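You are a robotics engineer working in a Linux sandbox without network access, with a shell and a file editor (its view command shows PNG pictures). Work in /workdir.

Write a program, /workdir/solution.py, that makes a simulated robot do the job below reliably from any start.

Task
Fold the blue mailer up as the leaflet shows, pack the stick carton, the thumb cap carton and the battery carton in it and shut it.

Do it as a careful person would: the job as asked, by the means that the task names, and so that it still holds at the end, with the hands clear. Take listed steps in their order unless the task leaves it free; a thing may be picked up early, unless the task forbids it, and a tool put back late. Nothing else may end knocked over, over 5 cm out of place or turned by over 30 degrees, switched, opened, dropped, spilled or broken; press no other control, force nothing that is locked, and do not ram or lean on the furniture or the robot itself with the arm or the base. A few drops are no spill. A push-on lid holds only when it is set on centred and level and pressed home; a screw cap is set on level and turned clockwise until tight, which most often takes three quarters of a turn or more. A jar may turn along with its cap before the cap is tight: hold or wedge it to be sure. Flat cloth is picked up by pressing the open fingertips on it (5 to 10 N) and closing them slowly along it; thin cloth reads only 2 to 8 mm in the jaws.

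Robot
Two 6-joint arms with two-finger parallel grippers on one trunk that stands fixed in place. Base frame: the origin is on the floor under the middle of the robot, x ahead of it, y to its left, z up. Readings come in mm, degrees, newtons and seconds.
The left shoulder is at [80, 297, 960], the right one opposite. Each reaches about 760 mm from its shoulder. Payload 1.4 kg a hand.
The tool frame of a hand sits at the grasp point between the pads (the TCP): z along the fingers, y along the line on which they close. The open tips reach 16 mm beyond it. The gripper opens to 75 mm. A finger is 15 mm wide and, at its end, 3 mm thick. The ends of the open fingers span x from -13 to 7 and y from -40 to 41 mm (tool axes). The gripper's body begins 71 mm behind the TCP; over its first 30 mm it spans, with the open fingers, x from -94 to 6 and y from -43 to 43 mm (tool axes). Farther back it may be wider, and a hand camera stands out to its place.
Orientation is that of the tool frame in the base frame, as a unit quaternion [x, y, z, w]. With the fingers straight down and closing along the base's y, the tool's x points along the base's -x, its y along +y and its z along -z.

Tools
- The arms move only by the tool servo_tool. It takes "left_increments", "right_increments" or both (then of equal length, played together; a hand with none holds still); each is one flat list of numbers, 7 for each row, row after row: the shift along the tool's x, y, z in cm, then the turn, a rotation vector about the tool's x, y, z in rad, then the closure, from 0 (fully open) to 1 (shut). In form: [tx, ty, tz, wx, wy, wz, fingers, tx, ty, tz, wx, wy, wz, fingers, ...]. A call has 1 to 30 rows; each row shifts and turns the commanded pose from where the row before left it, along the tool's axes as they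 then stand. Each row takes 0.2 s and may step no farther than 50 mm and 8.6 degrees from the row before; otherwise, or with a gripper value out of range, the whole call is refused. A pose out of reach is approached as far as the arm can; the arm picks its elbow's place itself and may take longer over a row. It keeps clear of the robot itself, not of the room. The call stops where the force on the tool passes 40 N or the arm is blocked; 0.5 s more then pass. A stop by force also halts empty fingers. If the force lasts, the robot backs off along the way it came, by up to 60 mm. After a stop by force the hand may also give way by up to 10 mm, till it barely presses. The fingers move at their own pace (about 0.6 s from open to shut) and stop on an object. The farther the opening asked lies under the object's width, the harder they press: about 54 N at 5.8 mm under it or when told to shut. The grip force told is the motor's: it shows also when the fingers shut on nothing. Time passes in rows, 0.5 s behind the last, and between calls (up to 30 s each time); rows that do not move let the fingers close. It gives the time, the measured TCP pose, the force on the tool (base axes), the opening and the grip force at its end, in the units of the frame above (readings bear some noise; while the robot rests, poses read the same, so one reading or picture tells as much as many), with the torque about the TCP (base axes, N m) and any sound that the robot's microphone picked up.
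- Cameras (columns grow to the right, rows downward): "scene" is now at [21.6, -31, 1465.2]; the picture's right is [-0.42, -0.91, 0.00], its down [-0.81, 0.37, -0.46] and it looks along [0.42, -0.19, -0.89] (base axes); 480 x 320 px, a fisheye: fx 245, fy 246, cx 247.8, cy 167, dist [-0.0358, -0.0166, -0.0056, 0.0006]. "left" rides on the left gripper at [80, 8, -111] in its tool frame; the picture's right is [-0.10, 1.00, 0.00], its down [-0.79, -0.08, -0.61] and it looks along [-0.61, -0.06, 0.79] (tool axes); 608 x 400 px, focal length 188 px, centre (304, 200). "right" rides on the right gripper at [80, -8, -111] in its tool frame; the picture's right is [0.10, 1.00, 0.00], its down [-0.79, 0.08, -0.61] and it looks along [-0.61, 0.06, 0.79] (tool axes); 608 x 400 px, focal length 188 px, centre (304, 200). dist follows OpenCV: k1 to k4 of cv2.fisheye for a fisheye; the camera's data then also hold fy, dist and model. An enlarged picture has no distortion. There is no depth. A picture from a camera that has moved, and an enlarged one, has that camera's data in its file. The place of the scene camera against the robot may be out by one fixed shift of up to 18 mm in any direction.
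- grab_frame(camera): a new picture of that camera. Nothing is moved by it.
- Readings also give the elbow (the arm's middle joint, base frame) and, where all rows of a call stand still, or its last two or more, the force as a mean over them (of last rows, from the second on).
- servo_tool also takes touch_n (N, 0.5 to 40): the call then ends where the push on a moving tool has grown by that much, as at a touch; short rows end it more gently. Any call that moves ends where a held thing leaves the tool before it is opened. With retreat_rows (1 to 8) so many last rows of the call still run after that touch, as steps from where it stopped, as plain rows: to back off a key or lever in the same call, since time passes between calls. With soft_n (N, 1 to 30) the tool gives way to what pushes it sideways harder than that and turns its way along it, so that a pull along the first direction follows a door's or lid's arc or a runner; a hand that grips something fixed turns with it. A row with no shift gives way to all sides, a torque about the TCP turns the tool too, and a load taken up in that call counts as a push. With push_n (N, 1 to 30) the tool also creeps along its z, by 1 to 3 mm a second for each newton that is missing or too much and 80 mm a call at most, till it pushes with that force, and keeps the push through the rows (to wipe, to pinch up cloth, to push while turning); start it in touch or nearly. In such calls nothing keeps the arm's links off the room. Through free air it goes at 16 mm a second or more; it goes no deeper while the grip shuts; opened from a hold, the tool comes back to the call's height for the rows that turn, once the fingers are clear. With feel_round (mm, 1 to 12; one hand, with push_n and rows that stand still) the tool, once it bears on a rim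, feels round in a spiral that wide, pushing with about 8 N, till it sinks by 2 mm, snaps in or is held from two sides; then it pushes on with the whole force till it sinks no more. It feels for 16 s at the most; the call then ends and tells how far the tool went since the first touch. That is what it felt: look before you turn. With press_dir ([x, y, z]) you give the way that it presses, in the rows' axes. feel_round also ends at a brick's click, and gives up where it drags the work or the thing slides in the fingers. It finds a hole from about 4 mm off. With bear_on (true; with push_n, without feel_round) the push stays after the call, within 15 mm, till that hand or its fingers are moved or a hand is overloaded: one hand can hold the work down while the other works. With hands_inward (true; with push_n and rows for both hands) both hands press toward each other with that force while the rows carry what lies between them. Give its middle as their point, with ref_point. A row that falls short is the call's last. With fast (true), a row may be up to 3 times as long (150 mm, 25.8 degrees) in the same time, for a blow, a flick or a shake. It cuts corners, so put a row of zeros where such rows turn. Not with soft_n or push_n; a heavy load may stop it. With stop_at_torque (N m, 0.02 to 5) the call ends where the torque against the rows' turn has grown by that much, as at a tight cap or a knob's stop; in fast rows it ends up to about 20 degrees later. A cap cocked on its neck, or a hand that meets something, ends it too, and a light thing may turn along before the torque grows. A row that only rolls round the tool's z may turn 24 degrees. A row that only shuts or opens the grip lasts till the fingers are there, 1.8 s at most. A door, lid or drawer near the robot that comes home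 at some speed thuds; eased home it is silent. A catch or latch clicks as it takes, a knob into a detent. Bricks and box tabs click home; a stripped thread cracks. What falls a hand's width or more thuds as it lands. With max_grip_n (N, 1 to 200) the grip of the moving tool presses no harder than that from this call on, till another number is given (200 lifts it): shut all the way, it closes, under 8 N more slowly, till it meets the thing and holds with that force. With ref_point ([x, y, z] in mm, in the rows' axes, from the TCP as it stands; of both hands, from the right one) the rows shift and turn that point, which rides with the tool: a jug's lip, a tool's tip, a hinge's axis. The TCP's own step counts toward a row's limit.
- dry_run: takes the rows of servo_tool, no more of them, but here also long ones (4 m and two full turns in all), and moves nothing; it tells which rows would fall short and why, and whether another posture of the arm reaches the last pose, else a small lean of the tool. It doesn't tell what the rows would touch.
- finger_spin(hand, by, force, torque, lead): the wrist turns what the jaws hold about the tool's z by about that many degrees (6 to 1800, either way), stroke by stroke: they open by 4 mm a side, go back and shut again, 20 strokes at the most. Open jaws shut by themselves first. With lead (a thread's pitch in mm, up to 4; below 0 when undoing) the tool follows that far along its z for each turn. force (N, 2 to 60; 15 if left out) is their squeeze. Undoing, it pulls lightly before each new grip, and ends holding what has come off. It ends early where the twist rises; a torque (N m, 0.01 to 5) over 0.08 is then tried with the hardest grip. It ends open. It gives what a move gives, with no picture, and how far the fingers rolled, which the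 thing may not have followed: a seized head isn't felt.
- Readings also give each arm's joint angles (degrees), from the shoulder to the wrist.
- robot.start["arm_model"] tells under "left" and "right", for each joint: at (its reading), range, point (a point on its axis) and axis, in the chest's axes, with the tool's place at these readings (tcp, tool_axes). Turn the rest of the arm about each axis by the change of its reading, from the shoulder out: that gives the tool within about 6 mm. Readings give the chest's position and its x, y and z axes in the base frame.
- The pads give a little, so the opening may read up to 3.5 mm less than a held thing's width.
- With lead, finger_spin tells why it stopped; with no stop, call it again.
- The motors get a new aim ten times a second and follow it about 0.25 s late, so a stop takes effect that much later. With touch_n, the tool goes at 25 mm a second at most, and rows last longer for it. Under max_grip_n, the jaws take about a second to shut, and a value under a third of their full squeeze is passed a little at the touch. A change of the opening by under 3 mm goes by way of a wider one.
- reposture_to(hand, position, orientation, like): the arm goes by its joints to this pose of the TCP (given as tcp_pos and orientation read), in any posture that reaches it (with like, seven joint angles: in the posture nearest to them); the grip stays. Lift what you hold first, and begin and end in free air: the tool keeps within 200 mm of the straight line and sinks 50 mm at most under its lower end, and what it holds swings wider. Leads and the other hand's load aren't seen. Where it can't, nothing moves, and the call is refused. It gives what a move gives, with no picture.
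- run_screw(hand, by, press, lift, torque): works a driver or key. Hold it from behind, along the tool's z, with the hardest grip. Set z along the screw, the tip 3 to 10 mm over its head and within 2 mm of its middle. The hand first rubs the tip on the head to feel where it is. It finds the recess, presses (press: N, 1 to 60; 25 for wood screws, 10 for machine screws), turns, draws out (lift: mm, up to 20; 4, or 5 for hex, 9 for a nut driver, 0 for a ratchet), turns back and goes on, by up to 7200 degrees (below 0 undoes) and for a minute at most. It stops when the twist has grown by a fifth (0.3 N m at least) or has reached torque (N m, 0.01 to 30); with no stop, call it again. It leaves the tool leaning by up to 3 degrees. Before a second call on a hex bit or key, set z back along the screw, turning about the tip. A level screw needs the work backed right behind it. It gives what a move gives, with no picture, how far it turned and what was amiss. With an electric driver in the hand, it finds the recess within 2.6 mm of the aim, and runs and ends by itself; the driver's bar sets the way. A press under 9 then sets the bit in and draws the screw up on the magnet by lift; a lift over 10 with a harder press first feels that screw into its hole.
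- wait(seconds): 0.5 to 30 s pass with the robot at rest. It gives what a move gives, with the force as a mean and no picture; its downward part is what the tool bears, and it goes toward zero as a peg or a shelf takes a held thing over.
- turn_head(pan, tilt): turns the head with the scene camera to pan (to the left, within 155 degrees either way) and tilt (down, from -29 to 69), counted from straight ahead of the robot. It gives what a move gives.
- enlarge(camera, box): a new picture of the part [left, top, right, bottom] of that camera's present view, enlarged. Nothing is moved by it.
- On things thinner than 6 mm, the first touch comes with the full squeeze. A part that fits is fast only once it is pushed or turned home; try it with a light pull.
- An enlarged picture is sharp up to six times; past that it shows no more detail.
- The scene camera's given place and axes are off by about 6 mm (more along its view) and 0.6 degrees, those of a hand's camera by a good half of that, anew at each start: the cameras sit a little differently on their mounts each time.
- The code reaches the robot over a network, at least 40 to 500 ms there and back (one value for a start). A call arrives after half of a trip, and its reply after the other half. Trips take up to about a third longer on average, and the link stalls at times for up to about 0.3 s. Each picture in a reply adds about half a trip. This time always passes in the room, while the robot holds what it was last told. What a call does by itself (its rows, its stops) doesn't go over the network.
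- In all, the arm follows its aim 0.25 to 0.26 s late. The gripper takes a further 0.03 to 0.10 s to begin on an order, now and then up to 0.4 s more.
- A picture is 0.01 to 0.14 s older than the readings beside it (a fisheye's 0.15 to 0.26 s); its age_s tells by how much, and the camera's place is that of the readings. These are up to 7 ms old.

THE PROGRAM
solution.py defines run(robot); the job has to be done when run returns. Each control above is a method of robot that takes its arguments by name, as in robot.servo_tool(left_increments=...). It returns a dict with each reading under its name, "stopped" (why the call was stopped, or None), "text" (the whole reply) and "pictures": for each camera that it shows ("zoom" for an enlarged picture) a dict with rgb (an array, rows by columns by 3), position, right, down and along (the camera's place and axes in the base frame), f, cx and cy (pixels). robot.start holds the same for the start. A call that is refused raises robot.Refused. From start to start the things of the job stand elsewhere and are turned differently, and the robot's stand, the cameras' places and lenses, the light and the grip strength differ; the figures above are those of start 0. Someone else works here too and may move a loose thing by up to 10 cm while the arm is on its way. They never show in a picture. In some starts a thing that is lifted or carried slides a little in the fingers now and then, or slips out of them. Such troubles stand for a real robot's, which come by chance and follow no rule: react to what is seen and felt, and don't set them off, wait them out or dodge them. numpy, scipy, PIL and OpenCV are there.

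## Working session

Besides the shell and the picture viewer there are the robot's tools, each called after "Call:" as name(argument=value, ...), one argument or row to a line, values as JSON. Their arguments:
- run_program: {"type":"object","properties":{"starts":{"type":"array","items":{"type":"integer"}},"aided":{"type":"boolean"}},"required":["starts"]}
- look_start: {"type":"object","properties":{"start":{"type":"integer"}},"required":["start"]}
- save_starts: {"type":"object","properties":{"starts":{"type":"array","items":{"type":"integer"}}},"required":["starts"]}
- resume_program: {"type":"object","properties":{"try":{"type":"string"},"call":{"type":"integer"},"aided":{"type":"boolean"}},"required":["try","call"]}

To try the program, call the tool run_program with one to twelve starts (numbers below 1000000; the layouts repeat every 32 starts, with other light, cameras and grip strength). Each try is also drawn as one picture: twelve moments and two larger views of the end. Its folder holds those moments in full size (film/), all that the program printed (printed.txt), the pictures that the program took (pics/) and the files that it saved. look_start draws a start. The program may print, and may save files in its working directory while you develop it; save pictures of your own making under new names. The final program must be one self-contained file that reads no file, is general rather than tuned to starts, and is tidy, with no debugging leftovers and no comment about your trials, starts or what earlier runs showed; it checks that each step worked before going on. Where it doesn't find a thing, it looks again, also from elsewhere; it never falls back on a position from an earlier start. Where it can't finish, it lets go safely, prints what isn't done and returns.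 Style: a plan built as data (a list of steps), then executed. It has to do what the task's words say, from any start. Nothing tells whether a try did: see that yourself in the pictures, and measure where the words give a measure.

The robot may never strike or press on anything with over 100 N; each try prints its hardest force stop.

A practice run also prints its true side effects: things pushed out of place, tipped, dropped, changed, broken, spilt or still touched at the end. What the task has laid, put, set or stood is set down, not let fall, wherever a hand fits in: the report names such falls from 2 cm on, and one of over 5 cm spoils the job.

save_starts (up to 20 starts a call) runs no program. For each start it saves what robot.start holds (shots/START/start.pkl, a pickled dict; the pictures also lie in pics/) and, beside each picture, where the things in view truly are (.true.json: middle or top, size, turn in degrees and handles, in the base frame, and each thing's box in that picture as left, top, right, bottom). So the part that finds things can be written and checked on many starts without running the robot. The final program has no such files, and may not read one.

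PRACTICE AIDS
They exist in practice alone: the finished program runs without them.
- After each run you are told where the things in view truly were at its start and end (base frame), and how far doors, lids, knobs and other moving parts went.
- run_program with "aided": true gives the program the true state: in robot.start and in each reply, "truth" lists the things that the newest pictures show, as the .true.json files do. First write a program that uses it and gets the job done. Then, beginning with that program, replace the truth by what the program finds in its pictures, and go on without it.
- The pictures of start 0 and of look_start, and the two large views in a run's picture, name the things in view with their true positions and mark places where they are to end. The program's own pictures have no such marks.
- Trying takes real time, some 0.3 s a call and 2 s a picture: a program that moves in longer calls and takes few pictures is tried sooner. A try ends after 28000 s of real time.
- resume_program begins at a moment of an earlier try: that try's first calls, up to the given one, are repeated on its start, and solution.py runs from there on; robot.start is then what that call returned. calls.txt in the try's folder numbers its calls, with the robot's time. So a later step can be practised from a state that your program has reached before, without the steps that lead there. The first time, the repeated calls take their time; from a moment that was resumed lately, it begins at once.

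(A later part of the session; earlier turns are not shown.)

```bash
cd /workdir; sed -n 1,340p dev/xlib.py
```

```text
def best(j,hand,make,options,good=18):
    sc=[(min(good,j.body.arms[hand].margin(make(*o[1:])))-o[0],o) for o in options]
    s,o=max(sc,key=lambda t:t[0]); print('   choose',o,round(s+o[0],1))
    if s+o[0]<0: raise Failed('reach')
    return o[1:]
def padR(az,tilt,side,swing):
    z=lean(az,tilt); R=tool_axes(z,turn(Z*(az+90*side))@X); return R@turn(Y*swing)
def TT(j,hinge,az):
    hinge=vec(hinge,1.5); d=lean(az,90)
    def T(R,a,r,Fr=0,Fz=0,g=75,h=1.5,Ft=0):
        u=-d*cos(a)+Z*sin(a); n=-d*sin(a)-Z*cos(a)
        return j.aim(hinge+r*u+h*n,R,g,-Fr*u-Fz*Z-Ft*n,lower_pad(R,g))
    return T
def hold(j,hand,p,R,F=15):
    p=vec(p,3)
    j.move(**{hand:[j.aim(p+Z*60,R),j.aim(p+Z*12,R),j.aim(p,R,0,(0,0,-2)).slowly(),j.aim(p,R,0,(0,0,-F))]})
def pinch(j,hinge,az,a,r,side,swing=0,g=0,F=(0,0,0),h=0):
    "fingers along the flap (angle a) pointing at its crease; TCP at radius r"
    d=lean(az,90); u=-d*cos(a)+Z*sin(a); n=-d*sin(a)-Z*cos(a)
    R=tool_axes(-u,side*np.cross(Z,d))@turn(Y*swing)
    return j.aim(vec(hinge,1.5)+r*u+h*n,R,g,F,(0,0,0))
def tstat(j,tag,h):
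    a=j.body.arms[h]; I=j.box.inverse(); t=I@a.tool; m=I@a.aim.tool
    print(tag,f"tcp{t.p} d{t.p-m.p} rot{turn_of(t.R@m.R.T)} F{I.R@a.force} w{a.opening:.1f}",angles(SPY.truth))
def dry(j,hand,frames):
    c=j.body.arms[hand].command; rows=[]
    for f in frames:
        s=c.inverse()@f; rows+=[*s.p/10,*np.radians(turn_of(s.R)),1]; c=f
    return j.body.robot.dry_run(**{hand+'_increments':[float(v) for v in rows]})
def span(j,hand,hinge,az,L,tops,N=15,P=10,gap=4):
    b=j.body; mv=lambda w,**k:j.move(**{hand:w},**k); d=lean(az,90); ax=np.cross(Z,d)
    def A(a,side,swing,g=75,N=0,dz=0,w=75):
        R=tool_axes(-Z,side*ax)@turn(Y*swing); R=turn(ax*(a-2.3))@R
        inner=vec(0,np.sign(R[:,1]@(turn(ax*a)@d))*w/2,16)
        return j.aim(vec(hinge,3+dz)+d*(w-L-(gap if w==75 else 0)),R,g,(0,0,-N),inner)
    side,swing=best(j,hand,lambda s,w:[A(a,s,w) for a in (0,tops[-1])],[(abs(s)*.5,sd,s) for sd in (1,-1) for s in range(-30,31,10)])
    S=lambda a,*r,**k:A(a,side,swing,*r,**k)
    mv(b.swing(hand,S(0,dz=70))+[S(0,dz=12),S(0,N=2).slowly(),S(-1,N=N),S(-1,N=N)]); tstat(j,'down',hand)
    w=L-1
    mv([S(-1,0,N,w=w)]*6,grip=P); tstat(j,'shut',hand)
    last=0
    for top in tops:
        mv([S(a,0,N,w=w) for a in range(last+5,top+1,5)]); tstat(j,f'to {top}',hand); last=top
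    shot(j,vec(hinge,30),110)
    mv([S(top,75,3,w=w),S(top,75,0,w=w),S(top,75,0,w=w),S(top-15,dz=30),S(0,dz=70)],grip=200); shot(j); tstat(j,'away',hand)
def curl(j,hand,hinge,az,L,top,only=0,N=15,P=10,gap=4,stroke=55,swings=range(-40,41,10)):
    b=j.body; mv=lambda w,**k:j.move(**{hand:w},**k); d=lean(az,90); ax=np.cross(Z,d); arm=b.arms[hand]
    def A(a,side,swing,g=75,N=0,dz=0,w=75,off=0,r=0):
        R=turn(ax*a)@tool_axes(-Z,side*ax)@turn(Y*swing)
        inner=vec(0,np.sign(R[:,1]@(turn(ax*a)@d))*w/2,16)
        return j.aim(vec(hinge,3+dz)+d*off+turn(ax*a)@Z*r,R,g,(0,0,-N),inner)
    side,swing=best(j,hand,lambda s,w:[A(a,s,w) for a in (0,stroke)]+[A(top-90,s,w,w=3,r=L-30)]*(not only),[(abs(s)*.3,sd,s) for sd in (1,-1) for s in swings],10)
    S=lambda a,*r,**k:A(a,side,swing,*r,**k)
    o=75-L-gap
    mv(b.swing(hand,S(0,dz=70,off=o))+[S(0,dz=12,off=o),S(-2.3,N=2,off=o).slowly(),S(-3,N=N,off=o),S(-3,N=N,off=o)]+[S(-3,0,N,w=L-1)]*6+[S(a,0,N,w=L-1) for a in range(0,stroke+1,5)],grip=P); tstat(j,'span',hand)
    mv([S(stroke,75,8)]*2+[S(a,75,8) for a in range(stroke,-1,-5)]+[S(0,75,8)]); tstat(j,'back',hand)
    w=L*cos(25)
    mv([S(0,0,N,w=w)]*6); tstat(j,'hook',hand); w=arm.opening
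    mv([S(a,0,N,w=w) for a in range(0,stroke+1,5)]); tstat(j,'stroke',hand)
    mv([S(stroke,75,8)]*2+[S(a,75,8) for a in range(stroke,-1,-5)]+[S(0,75,8)]); tstat(j,'back',hand)
    if only: mv([S(0,75,0),S(0,75,0,dz=70)],grip=200); return
    mv([S(0,g,8,w=g).slowly(3) for g in (60,50,40,30,20,10)]+[S(0,0,8,w=3)]*3,grip=200); tstat(j,'pinch',hand)
    mv([S(a,0,8,w=3) for a in range(0,top-89,5)]); tstat(j,'top',hand); shot(j,vec(hinge,30),130)
    mv([S(a,0,3,w=3) for a in range(top-90,-6,-5)]+[S(-10,40,0,w=20,dz=5)]*3+[S(-10,40,0,w=20,dz=90)]); shot(j); tstat(j,'free',hand)
def lift(j,hand,hinge,az,L,strokes=(55,),N=13,P=6,gap=4,swings=range(-30,31,10),sides=(1,-1),skew=0):
    b=j.body; mv=lambda w,**k:j.move(**{hand:w},**k); d=lean(az,90); ax=np.cross(Z,d); arm=b.arms[hand]; G=min(75,L+gap+2)
    def A(a,side,swing,g=G,N=0,dz=0,w=G,off=0,T=0):
        R=turn(ax*a)@turn(Z*skew)@tool_axes(-Z,side*ax)@turn(Y*swing)
        inner=vec(-7*np.sign(swing)*min(1,abs(swing)/10),np.sign(R[:,1]@(turn(ax*a)@d))*w/2,16)
        return j.aim(vec(hinge,3+dz)+d*off,R,g,T*d-N*Z,inner)
    side,swing=best(j,hand,lambda s,w:[A(a,s,w) for a in (0,max(strokes))],[(abs(s)*.3,sd,s) for sd in sides for s in swings],10)
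    S=lambda a,*r,**k:A(a,side,swing,*r,**k)
    o=G-L-gap; a0=-np.degrees(3/G)-1.6
    mv(b.swing(hand,S(0,dz=70,off=o))+[S(0,dz=12,off=o),S(a0,N=2,off=o).slowly(),S(a0,N=N,off=o)]); tstat(j,'down',hand)
    for i,stroke in enumerate(strokes):
        w=L-1 if i==0 else L*cos(25); a0=a0*(i==0)
        mv([S(a0,(G+w-3)/2,N-3,w=w,T=2)]*2+[S(a0,w-3,N-3,w=w-3,T=2)]*3,grip=16); tstat(j,'near',hand)
        low=w-7
        mv([S(a0,low,N,w=w-2,T=1)]*2,grip=P); b.picture(hand); tstat(j,'shut',hand); w=max(arm.opening,w-8)
        mv([S(a,low,N,w=w) for a in (-3,-1.5,0,1.5,3,5,8,12)]); shot(j); tstat(j,'12',hand)
        if arm.opening<low+1 and 'BW' not in angles(SPY.truth): mv([S(0,G,0,dz=50)],grip=200); return False
        mv([S(a,0,N,w=w) for a in range(15,stroke+1,5)],grip=8); shot(j); tstat(j,'stroke',hand)
        if len(strokes)==1:
            mv([S(stroke,75,6)]*3+[S(stroke,75,0),S(stroke-10,75,0,dz=40),S(10,75,0,dz=110)],grip=200); return True
        mv([S(stroke,G,6)]*2+[S(a,G,6) for a in range(stroke,-1,-5)]+[S(0,G,6)])
    mv([S(0,G,0),S(0,G,0,dz=70)],grip=200); return True
def park(j,hand): j.move(**{hand:j.body.swing(hand,park_aim(hand))},step=45)
def elastic(a): return np.radians(min(a,0.44*a+5.5))
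def press(j,hand,H,F=22):
    "H(F,dz) -> aim"
    j.move(**{hand:j.body.swing(hand,H(dz=90))+[H(dz=12),H((0,0,-2)).slowly(),H((0,0,-F))]})
def hand_of(s): return 'right' if s>0 else 'left'
def HS(j,s): return lambda F=(0,0,0),dz=0: j.aim((150,-8,3+dz),turn(Y*36)@tool_axes(-Z,X),62,F,(6,0,15),s)
def unpress(j,hand,H): j.move(**{hand:[H(),H(),H(dz=10),H(dz=130)]})
def trim(j,hand,A,way,tries=3,most=6):
    arm=j.body.arms[hand]; add=0
    for i in range(tries):
        miss=(A.tool(A.touch)-arm.tool(A.touch))@(j.box.R@way)
        print(f'   miss {miss:.1f}')
        if miss<2: break
        add=min(most,add+0.15*miss); j.move(**{hand:[A.shifted(0,A.force+j.box.R@way*add)]})
def carry(j,a,b_,w=36,hand='right'):
    def C(c,g,dz=0,F=0):
        d=turn(Z*c[2])@X; out=vec(c[:2],0)-shoulder(hand)*(1,1,0)
        return Aim(Frame(vec(c[:2],740+20+dz),tool_axes(-Z,-d*np.sign(d@out))),g,(0,0,-F))
    mv=lambda w,**k:j.move(**{hand:w},**k)
    mv(j.body.swing(hand,C(a,65,90))+[C(a,65,25),C(a,65).slowly(8)]); mv([C(a,0)]*5,grip=15); print('grip',j.body.arms[hand].opening)
    mv([C(a,0,70),C(b_,0,70),C(b_,0,10),C(b_,0,0,2).slowly()]+[C(b_,55)]*3+[C(b_,55,90)],grip=200)
def HB(j): return lambda F=(0,0,0),dz=0: j.aim((62,200,3+dz),turn(Z*-15)@turn(Y*38)@tool_axes(-Z,X),12,F,(6,0,15))
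def PF(j):
    R0=turn(Y*-28)@tool_axes(-Z,-X); sg=np.sign(R0[1,1])
    def P(a,g=56,phi=0,F=(0,0,0),h=0):
        t=np.interp(phi,(80,150),(0,TILT))
        top=vec(-40,51.5-103*cos(phi)-70*cos(a-t)-1.5-h,1.5+103*sin(phi)+70*sin(a-t))
        return j.aim(top,turn(X*t)@R0,g,F,(0,-sg*max(g,3)/2,-6))
    return P
TILT=8
def close_in(j,aims,mask=(1,1,0),tries=4,tol=3):
    off={h:np.zeros(3) for h in aims}
    for _ in range(tries):
        miss={h:(a.tool(a.touch)-j.body.arms[h].tool(a.touch))*mask for h,a in aims.items()}; print('   miss',*miss.values())
        if max(map(np.linalg.norm,miss.values()))<tol: break
        for h in aims: off[h]=off[h]+0.9*miss[h]
        j.move(step=10,**{h:[a.shifted(off[h],a.force)] for h,a in aims.items()})
def drag(j,goal,N=7):
    b=j.body; start=j.box
    def D(s,share,N=N,dz=0,k=0):
        p=vec(110*s,0,3); way=goal(p)-start(p)
        j.box=start.toward(goal,share); a=j.aim((110,0,3+dz),turn(Y*25)@tool_axes(-Z,X),30,(0,0,-N),(5,0,15),s)
        a.force=a.force+k*0.45*N*way/max(10,np.linalg.norm(way)); return a
    both=lambda f,**k:j.move(**{hand_of(s):f(s) for s in(1,-1)},**k)
    both(lambda s:b.swing(hand_of(s),D(s,0,0,80))+[D(s,0,0,80)]); both(lambda s:[D(s,0,0,12),D(s,0,1).slowly(),D(s,0),D(s,0)])
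    both(lambda s:[D(s,0,k=1)]+[D(s,t,k=1) for t in np.linspace(0,1,6)]+[D(s,1,k=1)],step=12); close_in(j,{hand_of(s):D(s,1,k=1) for s in(1,-1)}); stat(j,'drag','left'); stat(j,'drag','right')
    both(lambda s:[D(s,1),D(s,1,0),D(s,1,0,10),D(s,1,0,80)]); j.box=true_blank(SPY.truth); stat(j,'dragged')
def catch(j):
    b=j.body; P=PF(j)
    press(j,'right',HB(j),13); print('lead',b.arms['right'].command.p-b.arms['right'].reading.p); stat(j,'hold','right')
    j.move(left=b.swing('left',P(24,h=10).shifted(Z*60))+[P(24,h=10),P(24).slowly()]+[P(25,F=(0,2,0)),P(28,F=(0,4,0))]+[P(a,F=(0,4,0)) for a in range(30,91,4)]); stat(j,'up','left')
    j.move(left=[P(90,g,F=(0,3,0)) for g in (40,30,20,10,0,0,0)]); tstat(j,'pinch','left'); assert b.arms['left'].opening>1 or FAKE
def tilt_base(j):
    b=j.body; P=PF(j); H=HB(j)
    def force(phi,k=1):
        Fn=(0.28*(elastic(phi)+np.radians(np.interp(phi,(0,50,90,150),(-42,8,25,45))))+np.interp(phi,(130,155),(0,.4)))/0.103
        return vec(0,sin(phi),cos(phi))*Fn*k+vec(0,cos(phi),-sin(phi))*np.interp(phi,(0,20,60,110,150),(0,5,8,8,4))
    for lo,hi in((5,60),(65,110),(115,155)):
        j.move(left=[P(90,0,p,force(p)) for p in range(lo,hi+1,5)]); shot(j,(0,70,60),190); tstat(j,f'phi {hi}','left')
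    j.move(left=[P(90,0,p,force(p,(p-90)/70)*np.interp(p,(95,120),(0.2,1))) for p in range(150,94,-5)]); tstat(j,'relaxed','left')
    j.move(right=[H(),H(),H(dz=8),H(dz=50),H(dz=150).shifted(j.box.R@vec(80,-60,0))]); tstat(j,'free','left'); park(j,'right')
    j.box=level_frame(385,57,740,-93)
    j.move(left=[P(90,0,p,(0,0,-2)) for p in range(90,-1,-5)]+[P(90,0,0,(0,0,-3))]); shot(j); tstat(j,'down','left')
    j.move(left=[P(90,50)]*2+[P(a) for a in (80,70,60,50,40,30)]+[P(30,h=8),P(30,h=8).shifted(Z*100)]); shot(j)
def back_wall(j,s):
    b=j.body; hand=hand_of(s); mv=lambda w:j.move(**{hand:w})
    def Q(a,F=0,x=45,h=0):
        u=vec(0,cos(a),sin(a)); n=vec(0,sin(a),-cos(a))
        p=vec(x,51.5,1.5)+56*u+(np.interp(a,(15,60,90,150),(5,7,8.5,5))+h)*n
        R=turn(Y*np.interp(a,(30,90,135),(68,62,30)))@tool_axes(-Z,-Y)
        return j.aim(p,R,0,-F*n-u*min(0.6*F,2.5),TIP,s)
    mv(b.swing(hand,Q(24,x=165).shifted(j.box.R@vec(20*s,-30,70)))+[Q(24,x=165),Q(24,x=110),Q(45,x=45).slowly(10)]); shot(j,(70*s,70,20),120); stat(j,'under',hand)
    last=45
    for top in (70,110,155):
        A=list(range(last,top+1,5)); last=top
        F=[(0.3*min(elastic(a),np.radians(max(0,a-38))))/.056+np.interp(a,(110,155),(0,3)) for a in A]
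        mv([Q(a,f) for a,f in zip(A,F)]); shot(j,(20*s,30,50),160); stat(j,f'to {top}',hand)
    trim(j,hand,Q(155,F[-1]),vec(0,-0.42,-0.9)); stat(j,'trim',hand)
    mv([Q(a,(a-90)/10) for a in range(150,89,-10)]+[Q(85,h=15),Q(85,h=15,x=165),Q(85,h=15,x=175).shifted(j.box.R@vec(20*s,-100,40))]); shot(j); stat(j,'free',hand)
def front_wall(j,s):
    b=j.body; hand=hand_of(s); mv=lambda w:j.move(**{hand:w})
    def Q(a,F=0,h=0):
        u=vec(0,-cos(a),sin(a)); n=vec(0,-sin(a),-cos(a)); o=vec(20,-51.5,1.5)
        p=o+55*u+(4.5+h)*n if a>=85 else o+70*u+vec(0,-7-h,-16)
        R=turn(X*np.interp(a,(40,80,130),(8,18,8)))@turn(Y*28)@tool_axes(-Z,X)
        return j.aim(p,R,0,-F*n-u*np.interp(a,(80,90,110,130),(0,1,1,-0.5)) if a>60 else Y*F,TIP,s)
    mv(b.swing(hand,Q(35,h=8).shifted(Z*90))+[Q(35,h=8),Q(35)]); stat(j,'at',hand)
    last=40
    for top in (90,155):
        A=list(range(last,top+1,5)); last=top
        F=[max(2.5,0.27*min(elastic(a),np.radians(max(0,a-35)))/.055)+np.interp(a,(130,155),(0,8)) for a in A]
        mv([Q(a,f) for a,f in zip(A,F)]); shot(j,(0,-30,30),130); stat(j,f'to {top}',hand)
    trim(j,hand,Q(155,F[-1]),vec(0,0.42,-0.9)); stat(j,'trim',hand)
    mv([Q(a,(a-90)/10) for a in range(150,89,-10)]+[Q(85,h=15),Q(85,h=15).shifted(Z*80)]); shot(j); stat(j,'free',hand)
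def ear(j,s,e,top=155):
    "e=-1 front, +1 back"
    b=j.body; h=hand_of(s)
    def Q(a,F=0,gap=0):
        u=vec(cos(a),-e*sin(a),0); n=vec(sin(a),e*cos(a),0)
        az=np.interp(a,(-30,60,150),(-5,-10,-35) if e>0 else (-35,-25,0))
        R=turn(Z*az)@turn(Y*50)@tool_axes(-Z,-Y)
        return j.aim(vec(85,51.5*e,18)+34*u+(np.interp(a,(0,90,150),(8,3,7))+gap)*n,R,0,-F*n,TIP,s)
    g=10 if e>0 else 22
    out=j.box.R@vec(50*s,-5,35)
    j.move(**{h:b.swing(h,Q(-30,gap=g).shifted(out+j.box.R@vec(20*s,-20,25)))+[Q(-30,gap=g).shifted(out),Q(-30,gap=g),Q(-30)]}); stat(j,'at',h)
    last=-20
    for t in (80,top):
        A=list(range(last,t+1,5)); last=t
        F=[0.1*elastic(a+25)/.034 for a in A]
        j.move(**{h:[Q(a,f) for a,f in zip(A,F)]}); shot(j,(70*s,0,40),120); stat(j,f'to {t}',h)
    j.move(**{h:[Q(a,(a-90)/20) for a in range(top-5,89,-10)]+[Q(85,gap=15),Q(85,gap=15).shifted(out*1.5)]}); shot(j); stat(j,'free',h)
def front_ear(j,s,top=155,a0=28):
    b=j.body; h=hand_of(s)
    def P(a,g=0,dz=0):
        R=turn(Z*a)@turn(Y*-np.interp(a,(30,90,150),(0,14,5)))@tool_axes(-Z,-X)
        return j.aim(vec(85,-51.5,48+dz)+turn(Z*a)@X*26,R,g,(0,0,0),TIP,s)
    j.move(**{h:b.swing(h,P(a0,70,70))+[P(a0,70,25),P(a0,70).slowly(8)]+[P(a0,g) for g in(50,30,15,0,0,0)]}); tstat(j,'pinch',h)
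    j.move(**{h:[P(a) for a in range(a0+2,top+1,5)]}); shot(j,(70*s,0,40),120); tstat(j,'top',h)
    j.move(**{h:[P(a) for a in range(top,89,-5)]+[P(90,20)]*2+[P(90,20,60)]}); shot(j); tstat(j,'free',h)
def G(j,s,g=0,F=0,dz=0,roll=0): return j.aim((-68,-51.5,46+dz),turn(Y*(-40-roll))@tool_axes(-Z,-X),g,(0,0,-F),TIP,s)
def grasp(j,s,F=12):
    h=hand_of(-s); j.move(**{h:j.body.swing(h,G(j,s,50,dz=70))+[G(j,s,50,dz=35),G(j,s,50).slowly(10)]+[G(j,s,g) for g in(35,20,10,0,0,0)]+[G(j,s,0,F)]},grip=200); tstat(j,'grasp',h)
def ungrasp(j,s):
    h=hand_of(-s); j.move(**{h:[G(j,s),G(j,s)]+[G(j,s,30)]*3+[G(j,s,30,dz=80)]}); park(j,h)
def roll(j,s):
    b=j.body; h=hand_of(s); mv=lambda w,**k:j.move(**{h:w},**k)
    u=lambda a:vec(cos(a),0,sin(a))
    RR=lambda t:turn(Y*t)@turn(X*22)@tool_axes(-Z,-Y)
    def U(p,t,g=0,F=(0,0,0)): return j.aim(p,RR(t),g,F,(0,g/2,16),s)
    def K(al,rho,r,t,g=0,F=1.5):
        be=al+rho; p=vec(88.2,0,1.5)+71.1*u(al)+6.8*u(al+rho/2)+r*u(be)+5*u(be-90)
        return U(p,t,g,F*u(be+90))
    def V(t,g,z,F=(-3,0,-2),close=None): return j.aim((89.7,0,z),RR(t),g if close is None else close,F,(0,-g/2,16),s)
    o=hand_of(-s); j.move(**{o:[G(j,s),G(j,s,dz=35,roll=3).slowly(8)],h:b.swing(h,U((275,-10,70),55))}); shot(j,(100*s,0,30),170); tstat(j,'lifted',o)
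    mv([U((265,-10,16),55),U((260,-10,10),55).slowly(),U((205,-5,12),55).slowly(8)]); shot(j,(170*s,0,30),120); stat(j,'under',h)
    j.move(**{o:[G(j,s,dz=5).slowly(8),G(j,s).slowly(),G(j,s,0,12)]}); shot(j,(170*s,0,30),120); tstat(j,'lowered',o); j.box=true_blank(SPY.truth); mark(j,'under')
    mv([K(8,35,45,55),K(20,42,45,55),K(38,50,42,52),K(55,55,40,50)],step=12); shot(j,(100*s,0,50),120); stat(j,'55',h)
    mv([K(60,56,40,50,30),K(65,58,40,50,60),K(78,60,38,50,60),V(50,60,52)],step=12); shot(j,(70*s,0,50),120); tstat(j,'90',h)
    mv([V(40,58,42),V(25,49,38)],step=12); shot(j,(70*s,0,50),120); tstat(j,'120',h)
    mv([V(10,38,28),V(3,34,24)],step=12); shot(j,(70*s,0,50),120); tstat(j,'150',h); mark(j,'prelock')
    mv([V(0,g,24,(-1,0,0)) for g in (26,18,10)]+[V(0,10,24,(0,0,0),0)]*4,grip=30); shot(j,(70*s,0,50),120); tstat(j,'lock',h); print(b.reply['text'])
    mv([V(0,10,24,(0,0,0),30)]*3,grip=200); tstat(j,'open',h)
    mv([V(0,10,130,(0,0,0),30)]); park(j,h); shot(j,(70*s,0,50),120); tstat(j,'away',h)
def HB(j): return lambda F=(0,0,0),dz=0: j.aim((58,106,3+dz),turn(Y*33)@tool_axes(-Z,X),14,F,(7,0,16))
TILT=-4
def catch(j):
    b=j.body; P=PF(j)
    press(j,'right',HB(j),20); stat(j,'hold','right')
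    j.move(left=b.swing('left',P(24,h=10).shifted(Z*60))+[P(24,h=10),P(24).slowly()]+[P(25,F=(0,2,0)),P(28,F=(0,4,0))]+[P(a,F=(0,4,0)) for a in range(30,91,4)]); stat(j,'up','left')
    j.move(left=[P(90,g,F=(0,3,0)) for g in (40,30,20,10,0,0,0)]); tstat(j,'pinch','left'); assert b.arms['left'].opening>1 or FAKE
def bforce(phi,k=1,N=0):
    n=vec(0,sin(phi),cos(phi)); u=vec(0,-cos(phi),sin(phi))
    Fn=0.5+0.28*(elastic(phi)+np.radians(np.interp(phi,(0,50,90,150),(-42,8,25,45))))/0.103+np.interp(phi,(130,155),(0,4))
    return n*Fn*k-u*N
def HW(j): return lambda F=(0,0,0),dz=0: j.aim((58,116,3+dz),turn(X*1.5)@turn(Y*30)@tool_axes(-Z,X),75,F,(7,37.5,16))
def tilt1(j):
    b=j.body; P=PF(j); H=HW(j)
    j.move(left=[P(90,0,p,bforce(p)) for p in range(5,101,5)]); tstat(j,'100','left')
    j.move(left=[P(90,0,p,bforce(p)) for p in range(105,121,5)]); shot(j,(0,60,60),190); tstat(j,'120','left')
    j.move(left=[P(90,0,120,bforce(120,1,8))]*2); tstat(j,'N','left')
    j.move(right=[H(),H(),H(dz=8),H(dz=8).shifted(j.box.R@vec(50,45,20)),H(dz=8).shifted(j.box.R@vec(180,55,120))]); tstat(j,'free','left')
    j.move(right=[H(dz=8).shifted(j.box.R@vec(290,-60,170))]); shot(j,(0,30,60),190)
def PT(j,phi,t,F=(0,0,0),g=0):
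    R0=turn(Y*-28)@tool_axes(-Z,-X); sg=np.sign(R0[1,1])
    top=vec(-40,51.5-103*cos(phi),1.5+103*sin(phi))+turn(X*t)@vec(0,-1.5,70)
    return j.aim(top,turn(X*t)@R0,g,F,(0,-sg*1.5,-6))
def tilt2(j):
    b=j.body
    j.move(left=[PT(j,p,-3,bforce(p,1,7)) for p in range(125,146,5)]); shot(j,(0,70,60),190); tstat(j,'phi 145','left')
    b.robot.wait(seconds=30); tstat(j,'waited','left')
    T=lambda p:np.interp(p,(0,20,60,100,140),(10,28,42,40,0))
    for lo,hi in((140,100),(95,70),(65,40)):
        j.move(left=[PT(j,p,T(p),(0,0,-np.interp(p,(40,70,100,140),(4,3,2,6)))) for p in range(lo,hi-1,-5)]); shot(j,(0,70,60),190); tstat(j,f'back {hi}','left')
    j.move(left=[PT(j,p,T(p),(0,0,-4)) for p in range(35,-1,-5)]+[PT(j,0,0,(0,0,-6))]); shot(j); tstat(j,'down','left')
    j.box=true_blank(SPY.truth); place(j,level_frame(392,65,740,-92)); j.move(left=[PT(j,0,0,(0,0,-12))])
def place(j,goal):
    P=PF(j); start=j.box; w=[P(90,0).shifted(Z*8)]
    j.box=goal; w+=[P(90,0).shifted(Z*8).slowly(12),P(90,0,0,(0,0,-3)).slowly()]
    j.move(left=w); stat(j,'placed','left')
    if not FAKE: j.box=true_blank(SPY.truth)
def G(j,s,g=0,F=0,dz=0,roll=0,Fy=0,x=-66): return j.aim((x,-51.5,50+dz),turn(Y*(-40-roll))@tool_axes(-Z,-X),g,(0,Fy,-F),TIP,s)
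def back_push(j,s,top,a0=65,wait=8):
    b=j.body; h=hand_of(s); o=hand_of(-s)
    def Q(a,F=0,gap=0,x=60):
        u=vec(0,cos(a),sin(a)); n=vec(0,sin(a),-cos(a))
        R=turn(Z*np.interp(a,(60,100,150),(8,4,0)))@turn(Y*np.interp(a,(90,150),(62,52)))@tool_axes(-Z,-Y)
        return j.aim(vec(x,51.5,1.5)+54*u+(np.interp(a,(90,150),(8.5,6))+gap)*n,R,0,-F*n,TIP,s)
    j.move(**{h:b.swing(h,Q(a0,gap=25,x=175).shifted(Z*40))+[Q(a0,gap=25,x=165),Q(a0,gap=25),Q(a0)]}); shot(j,(60*s,60,60),140); stat(j,'behind',h)
    A=list(range(a0+5,top+1,5)); F=[0.8+0.28*np.radians(max(0,a-a0))/.054+np.interp(a,(130,155),(0,8)) for a in A]
    j.move(**{h:[Q(a,f) for a,f in zip(A,F)],o:[G(j,s,0,16,Fy=.5*f*sin(a)) for a,f in zip(A,F)]}); b.robot.wait(seconds=wait); shot(j,(20*s,20,60),160); stat(j,f'to {top}',h)
    A=list(range(top-5,79,-10))
    j.move(**{h:[Q(a,max(0,(a-85)/12)) for a in A]+[Q(80,gap=20),Q(80,gap=20,x=165)],o:[G(j,s,0,14)]}); shot(j); stat(j,'free',h)
def ear(j,s,e,top=155):
    b=j.body; h=hand_of(s)
    def Q(a,F=0,gap=0):
        u=vec(cos(a),-e*sin(a),0); n=vec(sin(a),e*cos(a),0)
        if e>0: R=turn(Z*np.interp(a,(-30,60,150),(8,-5,-35)))@turn(Y*52)@tool_axes(-Z,-Y); d=np.interp(a,(0,90,150),(8,3,7))
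        else: R=turn(Z*np.interp(a,(0,90,150),(-32,-15,8)))@turn(Y*45)@tool_axes(-Z,X); d=np.interp(a,(0,90,150),(6,6,8))
        W=turn(X*-np.interp(a,(-10,30,90,150),(22,12,10,20))) if e>0 else np.eye(3)
        return j.aim(vec(85,51.5*e,1.5)+W@(vec(0,0,20)+35*u+(d+gap)*n),R,0,-F*W@n,TIP,s)
    a0=-5
    out=j.box.R@vec(50*s,0,35)
    j.move(**{h:b.swing(h,Q(a0,gap=14).shifted(out))+[Q(a0,gap=14).shifted(out),Q(a0,gap=14),Q(a0)]}); stat(j,'at',h)
    A=list(range(a0+5,top+1,5))
    j.move(**{h:[Q(a,0.5+0.1*elastic(a-a0)/.035) for a in A]}); b.robot.wait(seconds=4); shot(j,(70*s,0,40),120); stat(j,f'to {top}',h)
    j.move(**{h:[Q(a,(a-90)/20) for a in range(top-5,89,-10)]+[Q(85,gap=15),Q(85,gap=15).shifted(out*(1,1,2))]}); shot(j); stat(j,'free',h)
def roll(j,s):
    b=j.body; h=hand_of(s); o=hand_of(-s); mv=lambda w,**k:j.move(**{h:w},**k)
    u=lambda a:vec(cos(a),0,sin(a))
    RR=lambda t:turn(Y*t)@turn(X*25)@tool_axes(-Z,-Y)
    def U(p,t,g=0,F=(0,0,0)): return j.aim(vec(p)-3*Y,RR(t),g,F,(0,g/2,16),s)
    def K(al,rho,r,t,g=0,F=1.5):
        be=al+rho; p=vec(88.2,0,1.5)+71.1*u(al)+6.8*u(al+rho/2)+r*u(be)+5*u(be-90)
        return U(p,t,g,F*u(be+90))
    def V(t,g,z,F=(-3,0,-2),close=None): return j.aim((89.7,0,z),RR(t),g if close is None else close,F,(0,-g/2,16),s)
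    j.move(**{o:[G(j,s),G(j,s,dz=35,roll=3).slowly(8)],h:b.swing(h,U((275,-10,70),55))}); tstat(j,'lifted',o)
    mv([U((265,-10,16),55),U((260,-10,10),55).slowly(),U((205,-5,12),55).slowly(8)])
    j.move(**{o:[G(j,s,dz=5).slowly(8),G(j,s).slowly(),G(j,s,0,12)]}); shot(j,(130*s,0,30),150); tstat(j,'lowered',o); j.box=true_blank(SPY.truth); mark(j,'under')
    mv([K(8,35,45,55),K(20,42,45,55),K(38,50,42,52),K(55,55,40,50)],step=12); shot(j,(100*s,0,50),120); stat(j,'55',h)
    mv([K(60,56,40,50,30),K(65,58,40,50,60),K(78,60,38,50,60),V(50,60,52),V(40,58,42),V(25,49,38)],step=12); shot(j,(70*s,0,50),120); tstat(j,'120',h)
    mv([V(10,38,28),V(3,34,22),V(0,34,12,(-1,0,-3))],step=12); tstat(j,'150',h); mark(j,'prelock')
    mv([V(0,g,12,(-1,0,0)) for g in (26,18)]+[V(0,12,12,(0,0,0),0)]*5,grip=35); shot(j,(70*s,0,50),120); tstat(j,'lock',h)
    mv([V(0,10,12,(0,0,0),30)]*3+[V(0,10,130,(0,0,0),30)],grip=200); park(j,h); shot(j,(70*s,0,50),120); tstat(j,'away',h)
def back_push(j,s,top,a0=65,wait=8):
    b=j.body; h=hand_of(s)
    def Q(a,F=0,gap=0,x=60):
        u=vec(0,cos(a),sin(a)); n=vec(0,sin(a),-cos(a))
        R=turn(Z*np.interp(a,(60,100,150),(8,4,0)))@turn(Y*np.interp(a,(90,150),(62,52)))@tool_axes(-Z,-Y)
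        return j.aim(vec(x,51.5,1.5)+54*u+(np.interp(a,(90,150),(8.5,6))+gap)*n,R,0,-F*n,TIP,s)
    j.move(**{h:b.swing(h,Q(a0,gap=25,x=175).shifted(Z*40))+[Q(a0,gap=25,x=165),Q(a0,gap=25),Q(a0)]}); stat(j,'behind',h)
    A=list(range(a0+5,top+1,5)); F=[0.8+0.28*np.radians(max(0,a-a0))/.054+np.interp(a,(130,155),(0,5)) for a in A]
    j.move(**{h:[Q(a,f) for a,f in zip(A,F)]}); b.robot.wait(seconds=wait); shot(j,(20*s,20,60),160); stat(j,f'to {top}',h)
    A=list(range(top-5,79,-10))
    j.move(**{h:[Q(a,max(0,(a-85)/12)) for a in A]+[Q(80,gap=20),Q(80,gap=20,x=165)]}); shot(j); stat(j,'free',h)
def ear(j,s,e,top=155,wall=86):
    b=j.body; h=hand_of(s)
    def Q(a,F=0,gap=0):
        u=vec(cos(a),-e*sin(a),0); n=vec(sin(a),e*cos(a),0)
        if e>0: R=turn(Z*np.interp(a,(-30,60,150),(8,-5,-35)))@turn(Y*52)@tool_axes(-Z,-Y); d=np.interp(a,(0,90,150),(8,3,7))
        else: R=turn(Z*np.interp(a,(0,90,150),(-32,-15,8)))@turn(Y*45)@tool_axes(-Z,X); d=np.interp(a,(0,90,150),(6,6,8))
        W=turn(X*(wall-90+np.interp(a,(-10,30,90,150),(0,10,8,-6)))) if e>0 else np.eye(3)
        return j.aim(vec(85,51.5*e,1.5)+W@(vec(0,0,20)+35*u+(d+gap)*n),R,0,-F*W@n,TIP,s)
    a0=-5
    out=j.box.R@vec(50*s,0,35)
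    j.move(**{h:b.swing(h,Q(a0,gap=14).shifted(out))+[Q(a0,gap=14).shifted(out),Q(a0,gap=14),Q(a0)]})
    A=list(range(a0+5,top+1,5))
    j.move(**{h:[Q(a,0.5+0.1*elastic(a-a0)/.035) for a in A]}); b.robot.wait(seconds=4); shot(j,(70*s,0,40),120); stat(j,f'to {top}',h)
    j.move(**{h:[Q(a,(a-90)/20) for a in range(top-5,89,-10)]+[Q(85,gap=15),Q(85,gap=15).shifted(out*(1,1,2))]}); shot(j); stat(j,'free',h)
def recatch(j,s,a0=40):
    b=j.body; h=hand_of(-s); R0=turn(Y*-40)@tool_axes(-Z,-X); sg=np.sign(R0[1,1])
    def P(a,g=56,F=(0,0,0),dz=0): return j.aim((-66,-53-70*cos(a),dz+70*sin(a)-20),R0,g,F,(0,-sg*max(g,3)/2,16),s)
    j.move(**{h:b.swing(h,P(a0,dz=70))+[P(a0,dz=20),P(a0).slowly(8)]+[P(a,F=(0,3,0)) for a in range(a0+5,91,5)]+[P(90,g,F=(0,3,0)) for g in (40,30,20,10,0,0,0)]+[G(j,s,0,12)]}); tstat(j,'pinch',h)
def W(j,s,g=0,F=0,dz=0,roll=0): return j.aim((84.8,-3,38+dz),turn(Y*roll)@turn(X*20)@tool_axes(-Z,-Y),g,(0,0,-F),TIP,s)
```

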